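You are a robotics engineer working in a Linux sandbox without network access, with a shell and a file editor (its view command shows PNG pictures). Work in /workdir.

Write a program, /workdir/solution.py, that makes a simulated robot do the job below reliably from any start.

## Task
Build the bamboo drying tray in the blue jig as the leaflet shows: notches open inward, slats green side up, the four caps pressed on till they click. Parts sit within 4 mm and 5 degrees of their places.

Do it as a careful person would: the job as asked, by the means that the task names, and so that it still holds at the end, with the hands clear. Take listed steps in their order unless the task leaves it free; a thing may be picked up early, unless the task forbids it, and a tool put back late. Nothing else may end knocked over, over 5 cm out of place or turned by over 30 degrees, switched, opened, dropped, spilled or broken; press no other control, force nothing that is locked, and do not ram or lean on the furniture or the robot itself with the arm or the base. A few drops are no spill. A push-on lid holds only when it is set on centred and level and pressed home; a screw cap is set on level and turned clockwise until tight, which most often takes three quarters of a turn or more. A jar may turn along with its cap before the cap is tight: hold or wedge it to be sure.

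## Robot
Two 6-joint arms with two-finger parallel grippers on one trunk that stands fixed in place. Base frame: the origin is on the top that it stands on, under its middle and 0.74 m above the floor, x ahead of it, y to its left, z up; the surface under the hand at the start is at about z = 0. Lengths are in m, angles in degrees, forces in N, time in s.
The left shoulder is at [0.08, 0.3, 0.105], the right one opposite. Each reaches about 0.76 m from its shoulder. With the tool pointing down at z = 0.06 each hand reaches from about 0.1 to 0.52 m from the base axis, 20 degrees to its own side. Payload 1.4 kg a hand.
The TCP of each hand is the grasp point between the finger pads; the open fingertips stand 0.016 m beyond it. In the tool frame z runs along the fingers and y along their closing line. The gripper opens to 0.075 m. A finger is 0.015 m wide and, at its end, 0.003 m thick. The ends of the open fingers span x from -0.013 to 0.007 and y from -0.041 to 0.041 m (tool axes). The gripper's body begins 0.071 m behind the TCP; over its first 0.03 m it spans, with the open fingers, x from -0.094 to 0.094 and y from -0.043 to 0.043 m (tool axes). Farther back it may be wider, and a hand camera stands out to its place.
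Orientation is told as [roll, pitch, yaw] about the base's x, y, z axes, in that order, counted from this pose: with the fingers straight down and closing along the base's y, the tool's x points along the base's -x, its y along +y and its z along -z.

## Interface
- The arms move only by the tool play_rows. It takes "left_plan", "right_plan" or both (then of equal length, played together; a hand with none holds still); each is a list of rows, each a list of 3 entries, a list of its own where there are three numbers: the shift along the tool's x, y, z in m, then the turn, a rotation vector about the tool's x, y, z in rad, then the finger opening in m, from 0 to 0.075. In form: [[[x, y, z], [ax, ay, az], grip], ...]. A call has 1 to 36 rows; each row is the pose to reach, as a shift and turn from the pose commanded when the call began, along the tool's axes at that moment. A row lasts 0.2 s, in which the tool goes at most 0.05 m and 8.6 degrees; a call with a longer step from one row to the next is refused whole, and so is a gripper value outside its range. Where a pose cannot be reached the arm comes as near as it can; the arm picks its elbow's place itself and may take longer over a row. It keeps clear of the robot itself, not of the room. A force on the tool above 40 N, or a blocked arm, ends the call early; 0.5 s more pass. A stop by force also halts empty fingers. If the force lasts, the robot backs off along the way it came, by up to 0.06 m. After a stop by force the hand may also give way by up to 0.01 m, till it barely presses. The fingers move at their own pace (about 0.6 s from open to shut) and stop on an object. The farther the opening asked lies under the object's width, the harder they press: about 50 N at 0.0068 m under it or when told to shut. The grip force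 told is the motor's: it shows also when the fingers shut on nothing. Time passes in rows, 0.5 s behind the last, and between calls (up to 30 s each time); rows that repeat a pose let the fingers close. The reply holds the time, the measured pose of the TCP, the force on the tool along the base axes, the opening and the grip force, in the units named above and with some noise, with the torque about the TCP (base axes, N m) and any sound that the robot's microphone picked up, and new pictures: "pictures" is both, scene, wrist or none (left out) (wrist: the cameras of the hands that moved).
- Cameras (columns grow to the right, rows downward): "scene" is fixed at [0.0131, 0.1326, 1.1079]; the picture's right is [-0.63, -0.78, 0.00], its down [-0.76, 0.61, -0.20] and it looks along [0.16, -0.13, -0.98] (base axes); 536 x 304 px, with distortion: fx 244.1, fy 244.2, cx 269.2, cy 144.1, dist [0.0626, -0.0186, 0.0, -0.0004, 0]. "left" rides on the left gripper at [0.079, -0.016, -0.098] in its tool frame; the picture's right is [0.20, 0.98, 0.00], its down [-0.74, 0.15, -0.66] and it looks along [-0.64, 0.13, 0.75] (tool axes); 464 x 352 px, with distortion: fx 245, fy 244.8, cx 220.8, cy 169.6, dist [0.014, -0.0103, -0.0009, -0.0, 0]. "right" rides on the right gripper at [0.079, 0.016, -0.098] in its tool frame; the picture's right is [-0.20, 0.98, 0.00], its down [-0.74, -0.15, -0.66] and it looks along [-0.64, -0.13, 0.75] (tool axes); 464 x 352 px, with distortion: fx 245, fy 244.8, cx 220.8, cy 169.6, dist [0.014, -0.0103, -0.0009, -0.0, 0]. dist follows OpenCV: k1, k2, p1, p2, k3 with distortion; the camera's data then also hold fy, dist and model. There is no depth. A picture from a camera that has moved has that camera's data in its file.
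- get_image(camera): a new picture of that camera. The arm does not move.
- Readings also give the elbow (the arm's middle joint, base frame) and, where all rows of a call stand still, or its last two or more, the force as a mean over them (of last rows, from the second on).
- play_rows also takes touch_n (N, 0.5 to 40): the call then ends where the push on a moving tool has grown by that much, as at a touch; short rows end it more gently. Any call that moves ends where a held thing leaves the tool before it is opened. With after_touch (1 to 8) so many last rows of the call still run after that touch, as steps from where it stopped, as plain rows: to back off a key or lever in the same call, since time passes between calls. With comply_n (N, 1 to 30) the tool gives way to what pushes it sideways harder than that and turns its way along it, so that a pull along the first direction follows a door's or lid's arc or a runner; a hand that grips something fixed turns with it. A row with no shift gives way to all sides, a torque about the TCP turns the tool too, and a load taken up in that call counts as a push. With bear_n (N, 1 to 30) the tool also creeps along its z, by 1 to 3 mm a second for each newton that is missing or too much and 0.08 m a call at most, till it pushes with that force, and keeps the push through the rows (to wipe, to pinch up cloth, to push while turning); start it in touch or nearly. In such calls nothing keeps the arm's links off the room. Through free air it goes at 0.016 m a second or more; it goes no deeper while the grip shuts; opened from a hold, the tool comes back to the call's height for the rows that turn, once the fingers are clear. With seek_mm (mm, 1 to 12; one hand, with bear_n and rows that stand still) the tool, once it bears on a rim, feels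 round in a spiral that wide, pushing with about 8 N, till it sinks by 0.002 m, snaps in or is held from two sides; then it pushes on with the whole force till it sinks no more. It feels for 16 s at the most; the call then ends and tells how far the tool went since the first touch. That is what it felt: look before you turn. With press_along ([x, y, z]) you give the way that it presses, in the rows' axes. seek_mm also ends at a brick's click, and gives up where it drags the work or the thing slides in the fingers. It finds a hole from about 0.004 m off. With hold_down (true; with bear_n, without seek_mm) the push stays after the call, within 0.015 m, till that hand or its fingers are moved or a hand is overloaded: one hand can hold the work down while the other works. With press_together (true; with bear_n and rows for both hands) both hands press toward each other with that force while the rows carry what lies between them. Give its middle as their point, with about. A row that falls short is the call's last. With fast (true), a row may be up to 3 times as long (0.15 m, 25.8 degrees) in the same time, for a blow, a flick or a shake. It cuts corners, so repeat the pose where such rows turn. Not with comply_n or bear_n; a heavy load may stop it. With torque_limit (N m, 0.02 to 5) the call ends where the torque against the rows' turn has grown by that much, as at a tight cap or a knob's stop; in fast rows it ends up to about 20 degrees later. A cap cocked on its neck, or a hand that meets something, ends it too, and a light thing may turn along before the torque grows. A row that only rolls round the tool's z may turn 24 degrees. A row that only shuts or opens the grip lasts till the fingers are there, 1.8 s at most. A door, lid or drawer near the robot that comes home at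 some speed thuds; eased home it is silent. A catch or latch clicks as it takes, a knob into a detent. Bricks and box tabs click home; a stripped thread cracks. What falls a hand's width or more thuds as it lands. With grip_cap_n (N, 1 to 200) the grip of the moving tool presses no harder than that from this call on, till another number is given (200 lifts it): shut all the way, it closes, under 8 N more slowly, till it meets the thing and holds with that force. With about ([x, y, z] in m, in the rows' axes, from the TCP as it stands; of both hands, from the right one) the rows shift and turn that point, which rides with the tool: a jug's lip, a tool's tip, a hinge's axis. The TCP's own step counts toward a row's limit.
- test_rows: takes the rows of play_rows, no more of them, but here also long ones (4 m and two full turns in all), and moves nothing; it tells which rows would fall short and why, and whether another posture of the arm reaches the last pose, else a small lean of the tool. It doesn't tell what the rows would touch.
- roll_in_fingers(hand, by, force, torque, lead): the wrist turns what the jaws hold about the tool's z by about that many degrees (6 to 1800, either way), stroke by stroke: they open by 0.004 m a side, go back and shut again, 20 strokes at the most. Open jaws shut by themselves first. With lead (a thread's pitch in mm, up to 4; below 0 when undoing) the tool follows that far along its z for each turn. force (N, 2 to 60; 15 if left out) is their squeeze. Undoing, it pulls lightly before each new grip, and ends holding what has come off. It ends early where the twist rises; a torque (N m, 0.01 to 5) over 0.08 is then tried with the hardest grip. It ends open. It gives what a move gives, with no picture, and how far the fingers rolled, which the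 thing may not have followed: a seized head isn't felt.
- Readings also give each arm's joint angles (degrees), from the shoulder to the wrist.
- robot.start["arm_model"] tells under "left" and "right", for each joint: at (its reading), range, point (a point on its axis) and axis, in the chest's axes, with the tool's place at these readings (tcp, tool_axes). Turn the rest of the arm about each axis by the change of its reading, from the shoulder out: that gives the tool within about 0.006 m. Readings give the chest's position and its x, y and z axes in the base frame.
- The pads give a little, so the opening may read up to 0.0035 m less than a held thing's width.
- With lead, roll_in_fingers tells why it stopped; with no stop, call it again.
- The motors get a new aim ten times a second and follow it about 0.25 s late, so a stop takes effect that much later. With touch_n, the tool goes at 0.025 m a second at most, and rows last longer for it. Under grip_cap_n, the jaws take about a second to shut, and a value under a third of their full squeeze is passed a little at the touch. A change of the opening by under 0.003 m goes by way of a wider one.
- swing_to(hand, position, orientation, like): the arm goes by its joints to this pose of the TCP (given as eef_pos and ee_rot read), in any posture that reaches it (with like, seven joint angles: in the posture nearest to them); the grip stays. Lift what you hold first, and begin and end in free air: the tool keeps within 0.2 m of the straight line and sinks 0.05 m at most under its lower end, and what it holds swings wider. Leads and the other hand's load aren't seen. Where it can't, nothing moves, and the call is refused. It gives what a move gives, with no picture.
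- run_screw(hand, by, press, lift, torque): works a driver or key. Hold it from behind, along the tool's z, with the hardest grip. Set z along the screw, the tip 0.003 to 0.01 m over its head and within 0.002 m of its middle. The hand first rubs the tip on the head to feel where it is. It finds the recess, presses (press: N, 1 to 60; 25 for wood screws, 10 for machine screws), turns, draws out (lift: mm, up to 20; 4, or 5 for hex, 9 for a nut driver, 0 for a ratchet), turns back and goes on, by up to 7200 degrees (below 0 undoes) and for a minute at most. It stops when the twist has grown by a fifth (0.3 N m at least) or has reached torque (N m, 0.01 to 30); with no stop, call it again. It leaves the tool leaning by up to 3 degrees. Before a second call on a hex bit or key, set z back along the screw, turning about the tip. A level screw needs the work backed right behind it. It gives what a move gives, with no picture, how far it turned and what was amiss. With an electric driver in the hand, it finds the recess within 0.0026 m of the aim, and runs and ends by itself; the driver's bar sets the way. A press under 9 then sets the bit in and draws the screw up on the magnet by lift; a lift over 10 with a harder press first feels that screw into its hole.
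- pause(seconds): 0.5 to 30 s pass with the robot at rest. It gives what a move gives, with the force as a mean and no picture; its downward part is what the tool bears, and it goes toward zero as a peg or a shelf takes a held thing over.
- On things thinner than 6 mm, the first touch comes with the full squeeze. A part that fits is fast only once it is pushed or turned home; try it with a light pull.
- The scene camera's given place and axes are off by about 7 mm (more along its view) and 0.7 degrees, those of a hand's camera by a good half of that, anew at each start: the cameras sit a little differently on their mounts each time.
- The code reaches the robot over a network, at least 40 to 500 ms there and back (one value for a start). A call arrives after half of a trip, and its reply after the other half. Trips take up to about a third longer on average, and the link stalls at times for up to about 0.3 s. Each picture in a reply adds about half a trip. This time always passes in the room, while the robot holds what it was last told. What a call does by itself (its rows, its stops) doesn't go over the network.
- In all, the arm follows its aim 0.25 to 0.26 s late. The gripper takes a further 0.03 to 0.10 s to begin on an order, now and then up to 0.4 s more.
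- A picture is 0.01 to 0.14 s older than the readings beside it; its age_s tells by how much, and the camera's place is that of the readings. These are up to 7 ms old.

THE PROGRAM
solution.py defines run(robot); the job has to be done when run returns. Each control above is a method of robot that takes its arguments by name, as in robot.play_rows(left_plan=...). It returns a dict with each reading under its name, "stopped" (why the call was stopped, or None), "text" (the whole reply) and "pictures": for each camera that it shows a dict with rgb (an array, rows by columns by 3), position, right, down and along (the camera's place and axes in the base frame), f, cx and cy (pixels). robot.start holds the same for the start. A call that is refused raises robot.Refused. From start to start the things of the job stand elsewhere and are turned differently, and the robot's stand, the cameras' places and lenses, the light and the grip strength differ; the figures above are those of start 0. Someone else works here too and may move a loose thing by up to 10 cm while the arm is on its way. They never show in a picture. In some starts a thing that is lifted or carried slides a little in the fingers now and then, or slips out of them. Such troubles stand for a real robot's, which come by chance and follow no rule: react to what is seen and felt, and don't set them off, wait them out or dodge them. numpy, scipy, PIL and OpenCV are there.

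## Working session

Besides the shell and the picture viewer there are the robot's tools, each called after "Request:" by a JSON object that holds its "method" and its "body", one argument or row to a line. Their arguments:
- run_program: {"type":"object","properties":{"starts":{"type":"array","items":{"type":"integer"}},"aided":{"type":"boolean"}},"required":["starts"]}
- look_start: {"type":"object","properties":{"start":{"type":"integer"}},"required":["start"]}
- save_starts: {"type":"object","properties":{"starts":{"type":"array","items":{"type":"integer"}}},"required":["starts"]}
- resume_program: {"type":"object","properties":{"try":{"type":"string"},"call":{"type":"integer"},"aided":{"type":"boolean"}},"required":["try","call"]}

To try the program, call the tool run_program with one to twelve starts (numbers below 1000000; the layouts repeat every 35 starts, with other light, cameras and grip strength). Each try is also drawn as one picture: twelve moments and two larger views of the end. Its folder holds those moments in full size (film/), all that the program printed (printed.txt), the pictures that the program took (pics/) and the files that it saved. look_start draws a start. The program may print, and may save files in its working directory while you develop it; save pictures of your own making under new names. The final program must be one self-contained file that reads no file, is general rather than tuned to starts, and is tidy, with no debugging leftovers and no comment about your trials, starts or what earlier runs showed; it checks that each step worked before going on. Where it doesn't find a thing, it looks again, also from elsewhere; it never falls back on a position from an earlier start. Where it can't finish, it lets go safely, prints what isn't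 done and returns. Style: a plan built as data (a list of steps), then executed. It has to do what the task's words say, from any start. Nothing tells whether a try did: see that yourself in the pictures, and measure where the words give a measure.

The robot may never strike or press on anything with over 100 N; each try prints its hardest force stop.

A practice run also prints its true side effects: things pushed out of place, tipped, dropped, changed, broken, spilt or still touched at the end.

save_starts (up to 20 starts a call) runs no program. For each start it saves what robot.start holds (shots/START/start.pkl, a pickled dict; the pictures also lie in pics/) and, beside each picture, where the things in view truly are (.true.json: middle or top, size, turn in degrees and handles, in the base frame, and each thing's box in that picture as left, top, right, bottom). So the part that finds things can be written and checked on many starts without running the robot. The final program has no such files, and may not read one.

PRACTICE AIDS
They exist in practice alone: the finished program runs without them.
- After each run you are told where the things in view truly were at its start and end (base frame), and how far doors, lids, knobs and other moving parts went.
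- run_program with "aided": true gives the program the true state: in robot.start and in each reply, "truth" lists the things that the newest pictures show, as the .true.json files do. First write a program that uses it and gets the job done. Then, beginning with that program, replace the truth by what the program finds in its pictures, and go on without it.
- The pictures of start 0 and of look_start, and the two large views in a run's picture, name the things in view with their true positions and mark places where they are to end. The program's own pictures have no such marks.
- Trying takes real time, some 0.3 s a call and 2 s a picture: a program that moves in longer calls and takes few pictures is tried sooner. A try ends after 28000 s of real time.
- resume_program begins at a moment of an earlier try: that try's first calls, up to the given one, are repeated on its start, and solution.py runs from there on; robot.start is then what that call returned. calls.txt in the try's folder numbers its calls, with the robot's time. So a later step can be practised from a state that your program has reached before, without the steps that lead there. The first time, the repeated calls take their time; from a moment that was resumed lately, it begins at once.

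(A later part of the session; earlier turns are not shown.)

View /workdir/tmp/a.png

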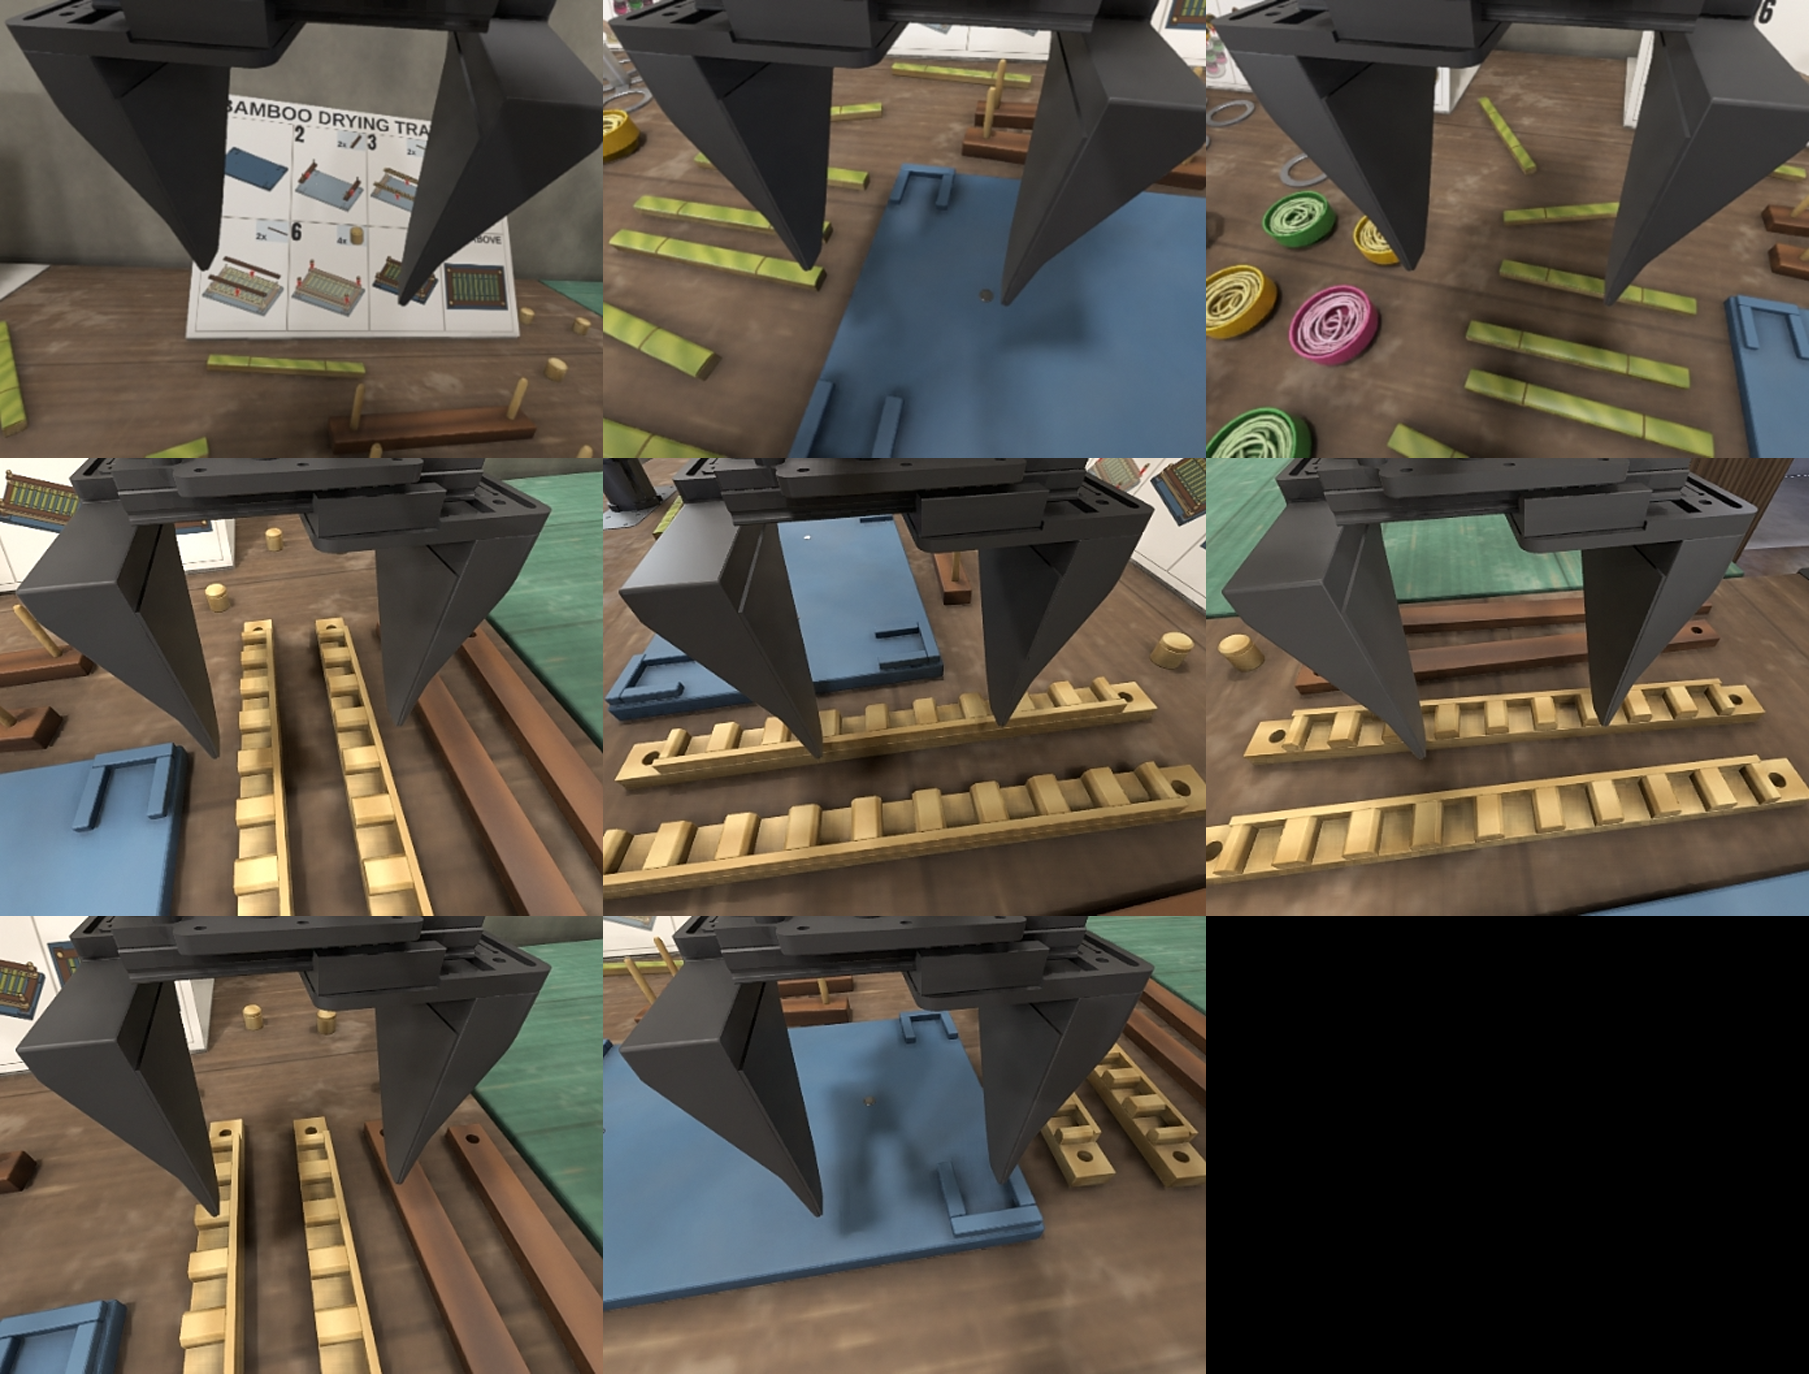

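```bash
mkdir -p /workdir/dev; cd /workdir/dev; cat > kin.py <<'E'
import numpy as np, pickle, os
from scipy.spatial.transform import Rotation as Ro
R0=np.diag([-1.,1,-1])
def rot(rpy): return Ro.from_euler('xyz',rpy,degrees=True).as_matrix()@R0
def rpy_of(R): return Ro.from_matrix(R@R0).as_euler('xyz',degrees=True)
def T_(R,p):
    T=np.eye(4);T[:3,:3]=R;T[:3,3]=p;return T
def inv(T): return T_(T[:3,:3].T,-T[:3,:3].T@T[:3,3])
def expm(v):
    a=np.linalg.norm(v)
    if a<1e-12: return np.eye(3)
    x,y,z=v/a;K=np.array([[0,-z,y],[z,0,-x],[-y,x,0]])
    return np.eye(3)+np.sin(a)*K+(1-np.cos(a))*K@K
def logm(R): return Ro.from_matrix(R).as_rotvec()
J=[0,1,3,4,5,6]
class Kin:
    def __init__(s,start,h):
        m=start['arm_model'][h];c=np.array(start['chest position'])
        s.q0=np.radians(np.array(m['at'])[J]);s.lim=np.radians(np.array(m['range'])[J])
        s.pt=np.array(m['point'])[J]+c;a=np.array(m['axis'])[J];s.ax=a/np.linalg.norm(a,axis=1)[:,None]
        s.T0=T_(Ro.from_matrix(np.array(m['tool_axes']).T).as_matrix(),np.array(m['tcp'])+c)
    def fk(s,q,jac=False):
        R=np.eye(3);t=np.zeros(3);P=[];A=[]
        for i in range(6):
            P.append(R@s.pt[i]+t);A.append(R@s.ax[i])
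            Ri=expm(s.ax[i]*(q[i]-s.q0[i]));t=t+R@(s.pt[i]-Ri@s.pt[i]);R=R@Ri
        T=T_(R,t)@s.T0
        if not jac: return T
        P=np.array(P);A=np.array(A)
        return T,np.vstack([np.cross(A,T[:3,3]-P).T,A.T]),P,A
    def ik(s,T,q=None,n=60):
        if q is None:
            b=s.pt[0];az=np.arctan2(T[1,3]-b[1],T[0,3]-b[0])
            q=np.radians([0,25,80,70,90,0.]);q[0]=az*s.ax[0][2]
            F=s.fk(q);d=logm(F[:3,:3].T@T[:3,:3]);_,Jm,_,A=s.fk(q,True)
            q[5]=np.clip((F[:3,:3]@d)@A[5],*s.lim[5])
        q=q.copy()
        for _ in range(n):
            F,Jm,_,_=s.fk(q,True)
            e=np.r_[T[:3,3]-F[:3,3],0.2*logm(T[:3,:3]@F[:3,:3].T)];Jm[3:]*=0.2
            if np.linalg.norm(e)<1e-5:break
            d=np.linalg.solve(Jm.T@Jm+1e-4*np.eye(6),Jm.T@e);d*=min(1,0.3/np.abs(d).max())
            q=np.clip(q+d,s.lim[:,0],s.lim[:,1])
        return q,np.linalg.norm(e)
class Rec:
    """records every call for offline study"""
    def __init__(s,robot,fn='log.pkl'):
        s.r=robot;s.start=robot.start;s.Refused=robot.Refused;s.f=open(fn,'wb');s.n=0
        pickle.dump(('start',{},dict(robot.start)),s.f)
    def note(s,name,**k):
        pickle.dump((name,k,None),s.f);s.f.flush()
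    def __getattr__(s,name):
        f=getattr(s.r,name)
        def g(**k):
            r=f(**k);s.n+=1
            pickle.dump((name,k,dict(r)),s.f);s.f.flush()
            return r
        return g
def load(fn):
    out=[]
    with open(fn,'rb') as f:
        while True:
            try: out.append(pickle.load(f))
            except EOFError: return out
E
python3 -c "
from kin import *
st=pickle.load(open('../shots/1/start.pkl','rb'))
k=Kin(st,'left')
print(k.fk(np.radians([21.4, 11.3,  78.5, 54.8, 90.7, 1.5]))[:3,3], rpy_of(k.fk(np.radians([21.4, 11.3,  78.5, 54.8, 90.7, 1.5]))[:3,:3]))
k=Kin(st,'right')
print(k.fk(np.radians([18.3, 21.0,  95.1, 64.4, 89.8, -71.6]))[:3,3])
print(k.fk(np.radians([4.6, 17.2, 100.2, 63.1, 90.0, 94.3]))[:3,3])
for z in (0.01,0.06,0.12,0.2,0.3):
  for pitch in (20,0,-10,-20,-30,-40,-50,-60):
    ok=[r for r in np.arange(0.05,0.8,0.01) if k.ik(T_(rot([0,pitch,0]),[0.06+r,-0.3,z]))[1]<1e-3]
    print(z,pitch,(round(ok[0],2),round(ok[-1],2)) if ok else None)
"

```

```text
[0.45121259 0.14746555 0.20345395] [ -0.37080072 -35.40376833 -19.55484886]
[ 0.40053003 -0.23095873  0.05727982]
[ 0.39968405 -0.22881109  0.05743122]
0.01 20 (np.float64(0.05), np.float64(0.36))
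0.01 0 (np.float64(0.05), np.float64(0.46))
0.01 -10 (np.float64(0.05), np.float64(0.51))
0.01 -20 (np.float64(0.05), np.float64(0.55))
0.01 -30 (np.float64(0.06), np.float64(0.6))
0.01 -40 (np.float64(0.11), np.float64(0.64))
0.01 -50 (np.float64(0.15), np.float64(0.68))
0.01 -60 (np.float64(0.27), np.float64(0.71))
0.06 20 (np.float64(0.05), np.float64(0.31))
0.06 0 (np.float64(0.05), np.float64(0.44))
0.06 -10 (np.float64(0.05), np.float64(0.49))
0.06 -20 (np.float64(0.05), np.float64(0.54))
0.06 -30 (np.float64(0.05), np.float64(0.58))
0.06 -40 (np.float64(0.08), np.float64(0.63))
0.06 -50 (np.float64(0.13), np.float64(0.67))
0.06 -60 (np.float64(0.18), np.float64(0.71))
0.12 20 (np.float64(0.11), np.float64(0.18))
0.12 0 (np.float64(0.06), np.float64(0.39))
0.12 -10 (np.float64(0.05), np.float64(0.45))
0.12 -20 (np.float64(0.05), np.float64(0.51))
0.12 -30 (np.float64(0.05), np.float64(0.55))
0.12 -40 (np.float64(0.05), np.float64(0.6))
0.12 -50 (np.float64(0.08), np.float64(0.65))
0.12 -60 (np.float64(0.14), np.float64(0.69))
0.2 20 None
0.2 0 None
0.2 -10 (np.float64(0.16), np.float64(0.35))
0.2 -20 (np.float64(0.11), np.float64(0.44))
0.2 -30 (np.float64(0.08), np.float64(0.5))
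0.2 -40 (np.float64(0.06), np.float64(0.55))
0.2 -50 (np.float64(0.05), np.float64(0.6))
0.2 -60 (np.float64(0.05), np.float64(0.65))
0.3 20 None
0.3 0 None
0.3 -10 None
0.3 -20 None
0.3 -30 (np.float64(0.23), np.float64(0.35))
0.3 -40 (np.float64(0.14), np.float64(0.46))
0.3 -50 (np.float64(0.09), np.float64(0.52))
0.3 -60 (np.float64(0.05), np.float64(0.58))
```

```bash
cd /workdir; python3 - <<'E'
import json
from collections import Counter
c=Counter()
for i in range(35):
    T=json.load(open(f'shots/{i}/pics/000_scene.true.json'))['things']
    for t in T: c[(t['name'],t['tilt'],tuple(t['size']),tuple(t['foot_top_z']))]+=1
    print(i,[t['yaw'] for t in T if 'rail' in t['name']],[t['yaw'] for t in T if 'strip' in t['name']])
print(c)
E
cat > solution.py <<'E'
import sys; sys.path.insert(0,'/workdir/dev')
from kin import *
def run(robot):
    robot=Rec(robot)
    K={h:Kin(robot.start,h) for h in('left','right')}
    def go(h,p,rpy,pic=True):
        try:
            r=robot.swing_to(hand=h,position=p,orientation=rpy)
            print(h,p,rpy,'->',r[h+'_eef_pos'],r[h+'_ee_rot'],r[h+'_wrist_force'],r['time_s'],r[h+'_joint angles'])
            if pic: r=robot.get_image(camera=h)
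            return r
        except robot.Refused as e:
            print('refused',p,rpy,e,K[h].ik(T_(rot(rpy),p))[1])
    # leaflet
    go('left',[0.55,0.12,0.2],[0,-70,-25])
    go('left',[0.60,0.10,0.17],[0,-65,-25])
    go('left',[0.60,0.06,0.24],[0,-70,-25])
    go('left',[0.35,0.3,0.12],[0,0,0],False)
    go('right',[0.58,-0.1,0.20],[0,-70,15])
    go('right',[0.62,-0.05,0.22],[0,-75,15])
    go('right',[0.62,-0.08,0.12],[0,-60,15])
    go('right',[0.62,-0.05,0.28],[0,-80,15])
    # close parts
    go('right',[0.47,-0.1,0.10],[0,-40,20])
    go('right',[0.49,-0.04,0.08],[0,-45,30])
    go('right',[0.62,-0.23,0.04],[0,-45,0])
    go('right',[0.55,-0.21,0.04],[0,-25,0])
    go('right',[0.3,-0.2,0.045],[0,10,0])
    go('right',[0.28,-0.2,0.04],[0,10,-90])
    go('right',[0.28,-0.26,0.04],[0,10,-90])
    go('right',[0.26,-0.33,0.035],[0,10,0])
    go('right',[0.24,-0.12,0.04],[0,10,0])
    go('right',[0.3,-0.3,0.12],[0,0,0])
    r=robot.play_rows(right_plan=[[[0,0,0],[0,0,0],0.0]]*3,pictures='wrist');print(r['text'])
    r=robot.play_rows(right_plan=[[[0,0,0],[0,0,0],0.022]]*3,pictures='wrist');print(r['text'])
    # small steps
    go('right',[0.3,-0.1,0.08],[0,0,0],False)
    for ax in range(3):
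      for k in [1]*6+[-1]*8:
        d=[0,0,0];d[ax]=0.001*k
        r=robot.play_rows(right_plan=[[d,[0,0,0],0.022]])
        print(ax,k,r['right_eef_pos'],r['right_ee_rot'],r['right_wrist_force'],r['time_s'])
E
```

```text
0 [1.0, 0.0] [-1.0, -10.0]
1 [-2.0, -3.0] [1.0, -2.0]
2 [-1.0, 1.0] [-2.0, 0.0]
3 [1.0, -1.0] [0.0, -19.0]
4 [-1.0, -2.0] [1.0, 3.0]
5 [0.0, -2.0] [-1.0, 177.0]
6 [-1.0, 0.0] [-3.0, -1.0]
7 [3.0, 0.0] [3.0, 0.0]
8 [-6.0, -2.0] [0.0, -4.0]
9 [2.0, -4.0] [2.0, 0.0]
10 [1.0, 0.0] [1.0, -178.0]
11 [-2.0, 1.0] [0.0, 0.0]
12 [2.0, -1.0] [1.0, -1.0]
13 [-2.0, -1.0] [0.0, 0.0]
14 [178.0, 3.0] [1.0, 0.0]
15 [174.0, 0.0] [-4.0, -174.0]
16 [177.0, -175.0] [0.0, -7.0]
17 [7.0, -1.0] [-2.0, -3.0]
18 [-1.0, 0.0] [1.0, 0.0]
19 [103.0, 2.0] [2.0, -1.0]
20 [0.0, -2.0] [-79.0, 7.0]
21 [0.0, 0.0] [0.0, 4.0]
22 [-177.0, 0.0] [-2.0, 0.0]
23 [-1.0, -4.0] [-1.0, -2.0]
24 [11.0, -1.0] [-176.0, -176.0]
25 [-4.0, 0.0] [0.0, 173.0]
26 [-1.0, -2.0] [0.0, -179.0]
27 [-1.0, -1.0] [-12.0, 0.0]
28 [-2.0, 3.0] [1.0, -1.0]
29 [0.0, 5.0] [2.0, -2.0]
30 [0.0, 104.0] [3.0, 0.0]
31 [3.0, 3.0] [-1.0, -1.0]
32 [-3.0, 176.0] [-2.0, 0.0]
33 [0.0, 5.0] [1.0, -5.0]
34 [-5.0, -3.0] [1.0, -164.0]
Counter({('green bamboo slat', 0, (0.013, 0.156, 0.01), (0.0, 0.01)): 315, ('pinned foot batten', 0, (0.024, 0.18, 0.055), (0.0, 0.055)): 70, ('notched rail', 0, (0.29, 0.022, 0.018), (0.0, 0.018)): 70, ('brown cover strip', 0, (0.29, 0.022, 0.009), (0.0, 0.009)): 70, ('bamboo pin cap', 0, (0.018, 0.018, 0.019), (0.0, 0.019)): 35})
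```

Request:
{"method": "run_program", "body": {
  "starts": [1],
  "aided": true
}}

```text
start 1: the program ran to its end; ended at 83 s after 80 calls; force stops 0; side effects: none; picture: runs/005_start1/film.png
truly, at the start (base frame, m): pinned foot batten middle [0.473, 0.016, 0.028], turned -5.0 degrees; notched rail middle [0.4, -0.203, 0.009], turned -2.0 degrees; brown cover strip middle [0.379, -0.314, 0.005], turned 1.0 degrees; pinned foot batten middle [0.528, 0.011, 0.028], turned 0.0 degrees; notched rail middle [0.39, -0.257, 0.009], turned -3.0 degrees; brown cover strip middle [0.363, -0.36, 0.005], turned -2.0 degrees; green bamboo slat middle [0.229, 0.254, 0.005], turned -1.0 degrees; green bamboo slat middle [0.279, 0.289, 0.005], turned -9.0 degrees; green bamboo slat middle [0.33, 0.253, 0.005], turned -2.0 degrees; green bamboo slat middle [0.365, 0.263, 0.005], turned -1.0 degrees; green bamboo slat middle [0.422, 0.253, 0.005], turned -2.0 degrees; green bamboo slat middle [0.141, 0.217, 0.005], turned -173.0 degrees; green bamboo slat middle [0.608, 0.128, 0.005], turned 174.0 degrees; green bamboo slat middle [0.502, 0.268, 0.005], turned 17.0 degrees; green bamboo slat middle [0.614, 0.377, 0.005], turned 126.0 degrees; bamboo pin cap middle [0.696, -0.232, 0.01], turned -121.0 degrees
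truly, at the end (base frame, m): pinned foot batten middle [0.473, 0.016, 0.028], turned -5.0 degrees; notched rail middle [0.4, -0.203, 0.009], turned -2.0 degrees; brown cover strip middle [0.427, -0.292, 0.005], turned -3.0 degrees; pinned foot batten middle [0.533, -0.01, 0.028], turned 2.0 degrees; notched rail middle [0.39, -0.257, 0.009], turned -3.0 degrees; brown cover strip middle [0.363, -0.36, 0.005], turned -2.0 degrees; green bamboo slat middle [0.229, 0.254, 0.005], turned -1.0 degrees; green bamboo slat middle [0.279, 0.289, 0.005], turned -9.0 degrees; green bamboo slat middle [0.33, 0.253, 0.005], turned -2.0 degrees; green bamboo slat middle [0.365, 0.263, 0.005], turned -1.0 degrees; green bamboo slat middle [0.422, 0.253, 0.005], turned -2.0 degrees; green bamboo slat middle [0.141, 0.217, 0.005], turned -173.0 degrees; green bamboo slat middle [0.608, 0.128, 0.005], turned 174.0 degrees; green bamboo slat middle [0.502, 0.268, 0.005], turned 17.0 degrees; green bamboo slat middle [0.614, 0.377, 0.005], turned 126.0 degrees; bamboo pin cap middle [0.696, -0.232, 0.01], turned -121.0 degrees
.2958, -0.0991, 0.0808] [0.4, 0.1, 0.0] [0.6, 0.7, 0.5] 46.2
0 -1 [0.2956, -0.0989, 0.0808] [0.4, 0.1, 0.0] [-0.4, 0.8, -0.1] 47.2
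0 -1 [0.2962, -0.0995, 0.0809] [0.4, 0.1, -0.1] [-1.3, -0.6, -0.5] 48.3
0 -1 [0.2964, -0.0994, 0.0809] [0.5, 0.1, -0.1] [0.4, 1.0, -0.4] 49.3
0 -1 [0.2963, -0.0994, 0.0808] [0.4, 0.1, -0.1] [-2.7, -1.2, 0.5] 50.4
0 -1 [0.2978, -0.0991, 0.0814] [0.5, 0.0, -0.1] [-5.6, -2.4, -0.7] 51.5
0 -1 [0.299, -0.0982, 0.0815] [0.5, 0.0, -0.1] [-3.2, -2.0, -0.9] 52.5
0 -1 [0.2992, -0.0986, 0.0807] [0.4, 0.1, -0.2] [-2.7, -1.9, -0.4] 53.6
1 1 [0.299, -0.0984, 0.0808] [0.4, 0.1, -0.1] [-3.2, -2.0, 0.0] 54.6
1 1 [0.2999, -0.0972, 0.0806] [0.4, 0.1, -0.1] [-1.8, -2.1, -1.1] 55.7
1 1 [0.2999, -0.0968, 0.0807] [0.5, 0.0, 0.0] [-3.1, -3.1, -0.8] 56.7
1 1 [0.3009, -0.0956, 0.0817] [0.5, 0.0, 0.0] [-4.7, -4.7, -2.1] 57.8
1 1 [0.301, -0.0952, 0.0816] [0.5, 0.0, 0.0] [-2.6, -3.1, -0.8] 58.8
1 1 [0.3008, -0.0946, 0.0807] [0.4, 0.1, 0.1] [0.5, -0.8, -1.5] 59.9
1 -1 [0.301, -0.0949, 0.0807] [0.4, 0.2, 0.0] [-2.0, -2.3, -0.7] 60.9
1 -1 [0.3012, -0.095, 0.0807] [0.4, 0.1, 0.0] [-1.9, -1.3, 0.0] 62.0
1 -1 [0.3013, -0.0951, 0.0807] [0.4, 0.1, -0.1] [0.6, 0.1, -0.3] 63.1
1 -1 [0.3017, -0.0956, 0.0807] [0.4, 0.1, -0.2] [1.6, 1.2, 0.7] 64.2
1 -1 [0.3021, -0.0961, 0.0806] [0.4, 0.1, -0.2] [0.8, 1.9, 0.4] 65.2
1 -1 [0.3016, -0.0978, 0.0798] [0.3, 0.3, -0.2] [2.6, 2.6, 0.1] 66.3
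1 -1 [0.302, -0.0981, 0.0796] [0.3, 0.3, -0.2] [0.0, 0.7, 0.1] 67.3
1 -1 [0.3009, -0.0984, 0.0782] [0.1, 0.5, -0.2] [3.1, 3.0, 0.9] 68.4
2 1 [0.3009, -0.099, 0.0776] [0.1, 0.5, -0.2] [2.8, 1.5, 1.3] 69.5
2 1 [0.3011, -0.099, 0.0769] [0.1, 0.4, -0.2] [2.1, 2.0, 1.4] 70.5
2 1 [0.3014, -0.0986, 0.076] [0.2, 0.3, -0.2] [1.5, 1.5, 1.3] 71.6
2 1 [0.3006, -0.0993, 0.0756] [0.1, 0.5, -0.2] [1.8, 2.7, 1.0] 72.7
2 1 [0.3004, -0.0997, 0.0743] [0.1, 0.5, -0.2] [4.5, 3.4, 0.7] 73.7
2 1 [0.3007, -0.0992, 0.0737] [0.2, 0.4, -0.2] [3.2, 2.6, 0.6] 74.7
2 -1 [0.3007, -0.0993, 0.0737] [0.1, 0.4, -0.2] [1.4, 0.8, 0.5] 75.8
2 -1 [0.301, -0.0997, 0.0738] [0.1, 0.4, -0.2] [1.5, 2.1, 1.3] 76.8
2 -1 [0.301, -0.1007, 0.0738] [0.1, 0.5, -0.2] [-0.3, 1.3, -1.6] 77.9
2 -1 [0.3003, -0.1012, 0.0741] [0.0, 0.7, -0.2] [-0.6, -0.5, -1.3] 79.0
2 -1 [0.2998, -0.1016, 0.0746] [-0.1, 0.8, -0.2] [-1.0, 0.6, -2.4] 80.0
2 -1 [0.2997, -0.1017, 0.0748] [-0.1, 0.8, -0.2] [1.2, 0.8, -0.8] 81.1
2 -1 [0.2992, -0.1016, 0.0756] [-0.2, 0.9, -0.2] [0.4, 0.4, -2.2] 82.1
2 -1 [0.2996, -0.1018, 0.0773] [-0.2, 0.9, -0.2] [-0.3, 0.1, -2.0] 83.1
```

```bash
cd /workdir; head -75 runs/005_start1/printed.txt; cat > dev/mont.py <<'E'
import cv2,glob,numpy as np,sys
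def mont(ims,out,cols=3,scale=1.3):
    ims=[cv2.resize(np.ascontiguousarray(i),None,fx=scale,fy=scale,interpolation=cv2.INTER_CUBIC) for i in ims]
    H=max(i.shape[0] for i in ims);W=max(i.shape[1] for i in ims)
    ims=[cv2.copyMakeBorder(i,0,H-i.shape[0],0,W-i.shape[1],0) for i in ims]
    while len(ims)%cols: ims.append(ims[0]*0)
    cv2.imwrite(out,np.vstack([np.hstack(ims[j:j+cols]) for j in range(0,len(ims),cols)]))
if __name__=='__main__':
    run=sys.argv[1];a=int(sys.argv[2]);b=int(sys.argv[3]);cols=int(sys.argv[4]);sc=float(sys.argv[5])
    fs=[f for f in sorted(glob.glob(run+'/pics/*.png')) if '000_' not in f][a:b]
    print(fs)
    ims=[]
    for f in fs:
        im=cv2.imread(f)
        if 'scene' not in f: im=np.ascontiguousarray(im[::-1,::-1])
        cv2.putText(im,f.split('/')[-1][:-4],(3,12),0,0.4,(0,255,255),1);ims.append(im)
    mont(ims,'/workdir/tmp/a.png',cols,sc)
E
python3 dev/mont.py runs/005_start1 0 6 2 1.9
```

```text
left [0.55, 0.12, 0.2] [0, -70, -25] -> [0.5532, 0.1206, 0.1981] [-0.7, -69.6, -23.8] [2.1, 0.1, -1.7] 1.4 [18.3, 10.2, 0.0, 103.1, -2.8, 84.1, -1.9]
left [0.6, 0.1, 0.17] [0, -65, -25] -> [0.5996, 0.1023, 0.1752] [-0.9, -66.1, -24.0] [-8.7, 3.8, -2.6] 3.2 [18.6, 23.2, 0.0, 88.5, 2.4, 84.1, -2.2]
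left [0.6, 0.06, 0.24] [0, -70, -25] -> [0.5982, 0.0608, 0.2423] [0.4, -70.3, -25.6] [-8.1, 3.1, -3.1] 4.9 [23.6, 23.7, 0.0, 76.0, 10.1, 88.5, -0.7]
left [0.35, 0.3, 0.12] [0, 0, 0] -> [0.3494, 0.3002, 0.1188] [0.2, 0.7, -0.3] [7.1, 0.7, 1.3] 6.8 [0.1, 14.1, 0.0, 90.3, 76.4, 90.2, -0.2]
right [0.58, -0.1, 0.2] [0, -70, 15] -> [0.5823, -0.0996, 0.1976] [-0.6, -69.7, 15.7] [5.7, 2.4, 2.1] 8.4 [23.0, 17.7, 0.0, 93.8, -1.1, 97.5, 2.5]
right [0.62, -0.05, 0.22] [0, -75, 15] -> [0.6171, -0.0519, 0.2213] [-0.9, -74.9, 16.4] [-9.3, -4.9, -3.4] 10.2 [26.8, 26.9, 0.0, 79.9, -1.5, 101.0, 2.7]
right [0.62, -0.08, 0.12] [0, -60, 15] -> [0.6205, -0.0794, 0.1239] [-0.7, -60.6, 15.7] [0.7, 1.6, 0.9] 11.8 [23.2, 33.9, 0.0, 79.8, 5.9, 97.1, 3.7]
right [0.62, -0.05, 0.28] [0, -80, 15] -> [0.6194, -0.0501, 0.2796] [1.4, -80.1, 13.7] [0.9, -1.0, -1.1] 13.5 [27.1, 25.8, 0.0, 73.0, 1.4, 101.9, 2.3]
right [0.47, -0.1, 0.1] [0, -40, 20] -> [0.4716, -0.1007, 0.0985] [-0.5, -39.9, 20.6] [6.6, 3.3, 1.7] 15.4 [27.0, 15.4, 0.0, 99.4, 25.5, 94.6, 5.0]
right [0.49, -0.04, 0.08] [0, -45, 30] -> [0.4884, -0.044, 0.0802] [0.0, -44.6, 29.3] [2.5, 1.3, -0.8] 17.1 [31.2, 22.0, 0.0, 97.3, 16.2, 91.3, 1.4]
right [0.62, -0.23, 0.04] [0, -45, 0] -> [0.6191, -0.2349, 0.044] [0.2, -45.5, -0.1] [-7.4, -2.7, -0.9] 19.1 [7.8, 37.6, 0.0, 82.3, 14.9, 95.4, 5.6]
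right [0.55, -0.21, 0.04] [0, -25, 0] -> [0.5493, -0.2113, 0.0418] [-0.3, -25.1, 0.2] [-9.9, -3.0, -2.0] 20.8 [11.0, 39.0, 0.0, 72.1, 44.3, 94.9, 9.8]
right [0.3, -0.2, 0.045] [0, 10, 0] -> [0.2999, -0.2017, 0.0436] [-0.4, 10.6, 0.2] [5.0, 1.2, 1.0] 22.8 [17.6, 18.7, 0.0, 104.4, 67.1, 87.2, 17.1]
right [0.28, -0.2, 0.04] [0, 10, -90] -> [0.2811, -0.2007, 0.0394] [-0.3, 9.4, -89.7] [2.4, 0.6, -0.1] 25.0 [7.4, -6.4, 0.0, 132.8, 52.7, 80.6, 97.1]
right [0.28, -0.26, 0.04] [0, 10, -90] -> [0.2789, -0.2605, 0.039] [-0.2, 9.3, -90.1] [-2.2, 0.8, -0.8] 26.8 [-8.0, -6.4, 0.0, 132.8, 55.0, 80.9, 82.0]
right [0.26, -0.33, 0.035] [0, 10, 0] -> [0.259, -0.3301, 0.0347] [0.3, 9.7, -0.2] [-0.1, 0.3, -0.1] 28.9 [-6.5, 7.4, 0.0, 120.3, 61.9, 90.8, -6.2]
right [0.24, -0.12, 0.04] [0, 10, 0] -> [0.2399, -0.1216, 0.0401] [0.2, 9.6, 0.4] [-0.8, -1.9, 0.2] 30.9 [35.4, 13.8, 0.0, 111.2, 62.8, 84.3, 34.7]
right [0.3, -0.3, 0.12] [0, 0, 0] -> [0.2992, -0.2989, 0.1157] [0.0, 0.6, 0.1] [-2.0, 0.9, -2.6] 33.0 [0.2, 3.0, 0.0, 103.8, 73.8, 90.0, 0.2]
time_s: 35.3
left_eef_pos: [0.3496, 0.3, 0.1182]
left_ee_rot: [0.2, 0.5, -0.2]
left_wrist_force: [2.9, 0.5, 1.2]
left_mean force: [2.65, 0.27, 0.37]
left_moment: [0.0, 0.07, -0.03]
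left_gripper_width: 0.0749
left_grasp_force: 0.1
left_joint angles: [0.1, 14.0, 0.0, 90.5, 76.0, 90.2, 0.0]
left_elbow: [0.1467, 0.2999, 0.3616]
right_eef_pos: [0.2987, -0.2991, 0.1171]
right_ee_rot: [0.0, 0.7, -0.1]
right_wrist_force: [0.0, 1.5, -1.7]
right_mean force: [-1.23, 0.88, -2.06]
right_moment: [-0.05, -0.02, -0.03]
right_gripper_width: 0.0
right_grasp_force: 46.2
right_joint angles: [0.1, 3.0, 0.0, 103.5, 74.2, 90.0, 0.2]
right_elbow: [0.094, -0.2963, 0.3723]
right joints allow a turn about the tool's z of: [120.0, -120.0]
chest position: [0.0, -0.0002, 0.105]
chest axes: [[1.0, 0.0, 0.0], [0.0, 1.0, 0.0], [0.0, 0.0, 1.0]]
time_s: 37.1
left_eef_pos: [0.3496, 0.2997, 0.1181]
left_ee_rot: [0.2, 0.5, -0.2]
left_wrist_force: [3.4, -0.2, 1.0]
left_mean force: [2.8, 0.01, 0.68]
left_moment: [0.04, 0.02, -0.06]
left_gripper_width: 0.0749
left_grasp_force: 0.0
left_joint angles: [0.1, 14.0, 0.0, 90.5, 76.0, 90.2, 0.0]
left_elbow: [0.1467, 0.2999, 0.3616]
right_eef_pos: [0.2988, -0.2992, 0.1172]
right_ee_rot: [0.0, 0.7, -0.1]
right_wrist_force: [-0.5, 0.5, -1.6]
right_mean force: [-0.83, 0.71, -1.83]
right_moment: [0.0, -0.01, -0.02]
right_gripper_width: 0.022
right_grasp_force: 0.0
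right_joint angles: [0.1, 3.0, 0.0, 103.5, 74.3, 90.0, 0.2]
right_elbow: [0.094, -0.2963, 0.3723]
right joints allow a turn about the tool's z of: [120.0, -120.0]
chest position: [0.0, -0.0002, 0.105]
chest axes: [[1.0, 0.0, 0.0], [0.0, 1.0, 0.0], [0.0, 0.0, 1.0]]
right [0.3, -0.1, 0.08] [0, 0, 0] -> [0.2982, -0.1005, 0.0813] [0.5, -0.1, 0.1] [-4.2, -3.3, -1.3] 38.7 [35.1, 16.4, 0.0, 95.7, 67.5, 89.6, 35.0]
0 1 [0.2976, -0.0999, 0.0813] [0.5, 0.0, 0.2] [-1.5, -1.3, -0.4] 39.8
0 1 [0.2972, -0.0991, 0.0814] [0.6, 0.0, 0.2] [-2.0, -2.7, -0.9] 40.9
0 1 [0.2972, -0.0989, 0.0814] [0.6, -0.1, 0.1] [-0.9, -1.6, -0.4] 42.0
0 1 [0.2972, -0.0989, 0.0814] [0.6, -0.1, 0.1] [-0.1, -0.3, 0.8] 43.0
0 1 [0.2963, -0.098, 0.0816] [0.6, -0.1, 0.1] [1.4, 0.9, 1.3] 44.1
0 1 [0.2957, -0.0986, 0.0808] [0.5, 0.1, 0.1] [2.0, 1.0, 0.5] 45.1
0 -1 [0.2958, -0.0991, 0.0808] [0.4, 0.1, 0.0] [0.6, 0.7, 0.5] 46.2
0 -1 [0.2956, -0.0989, 0.0808] [0.4, 0.1, 0.0] [-0.4, 0.8, -0.1] 47.2
0 -1 [0.2962, -0.0995, 0.0809] [0.4, 0.1, -0.1] [-1.3, -0.6, -0.5] 48.3
0 -1 [0.2964, -0.0994, 0.0809] [0.5, 0.1, -0.1] [0.4, 1.0, -0.4] 49.3
0 -1 [0.2963, -0.0994, 0.0808] [0.4, 0.1, -0.1] [-2.7, -1.2, 0.5] 50.4
0 -1 [0.2978, -0.0991, 0.0814] [0.5, 0.0, -0.1] [-5.6, -2.4, -0.7] 51.5
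['runs/005_start1/pics/002_left.png', 'runs/005_start1/pics/004_left.png', 'runs/005_start1/pics/006_left.png', 'runs/005_start1/pics/010_right.png', 'runs/005_start1/pics/012_right.png', 'runs/005_start1/pics/015_right.png']
```

View /workdir/tmp/a.png

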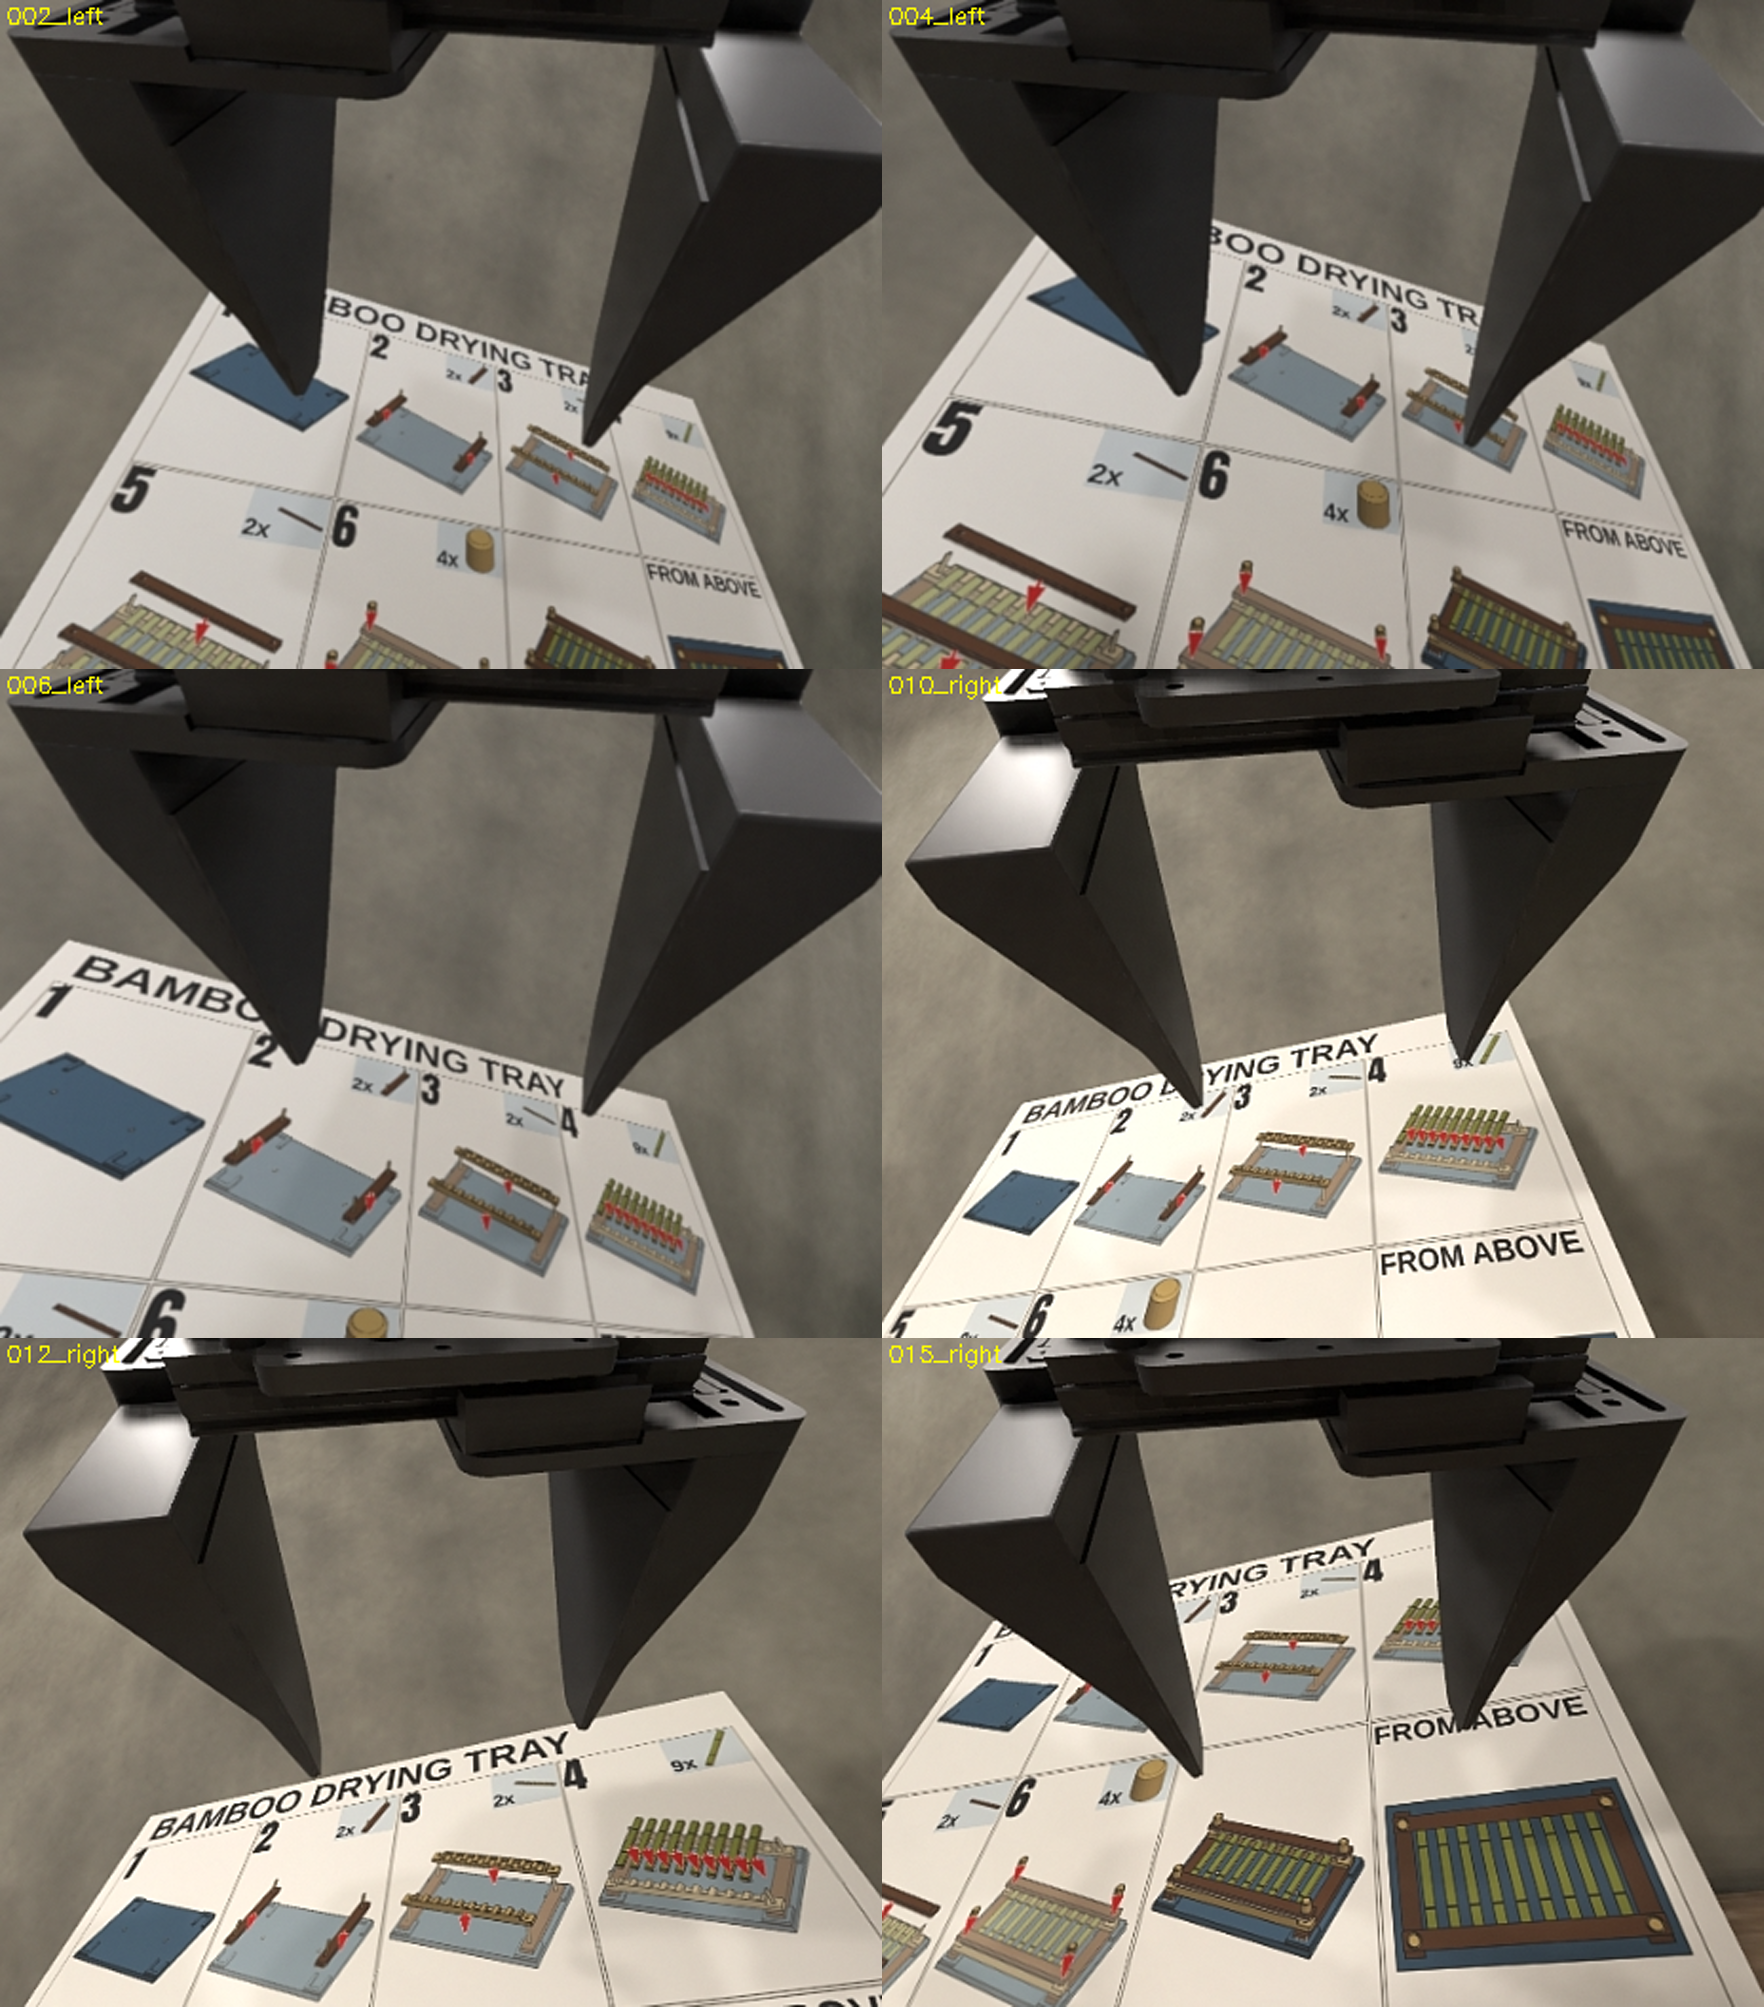

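```bash
cd /workdir; python3 dev/mont.py runs/005_start1 8 14 2 1.9; cp tmp/a.png tmp/b.png;  python3 dev/mont.py runs/005_start1 14 20 2 1.9
```

```text
['runs/005_start1/pics/022_right.png', 'runs/005_start1/pics/024_right.png', 'runs/005_start1/pics/026_right.png', 'runs/005_start1/pics/029_right.png', 'runs/005_start1/pics/031_right.png', 'runs/005_start1/pics/033_right.png']
['runs/005_start1/pics/036_right.png', 'runs/005_start1/pics/038_right.png', 'runs/005_start1/pics/040_right.png', 'runs/005_start1/pics/041_right.png', 'runs/005_start1/pics/043_right.png']
```

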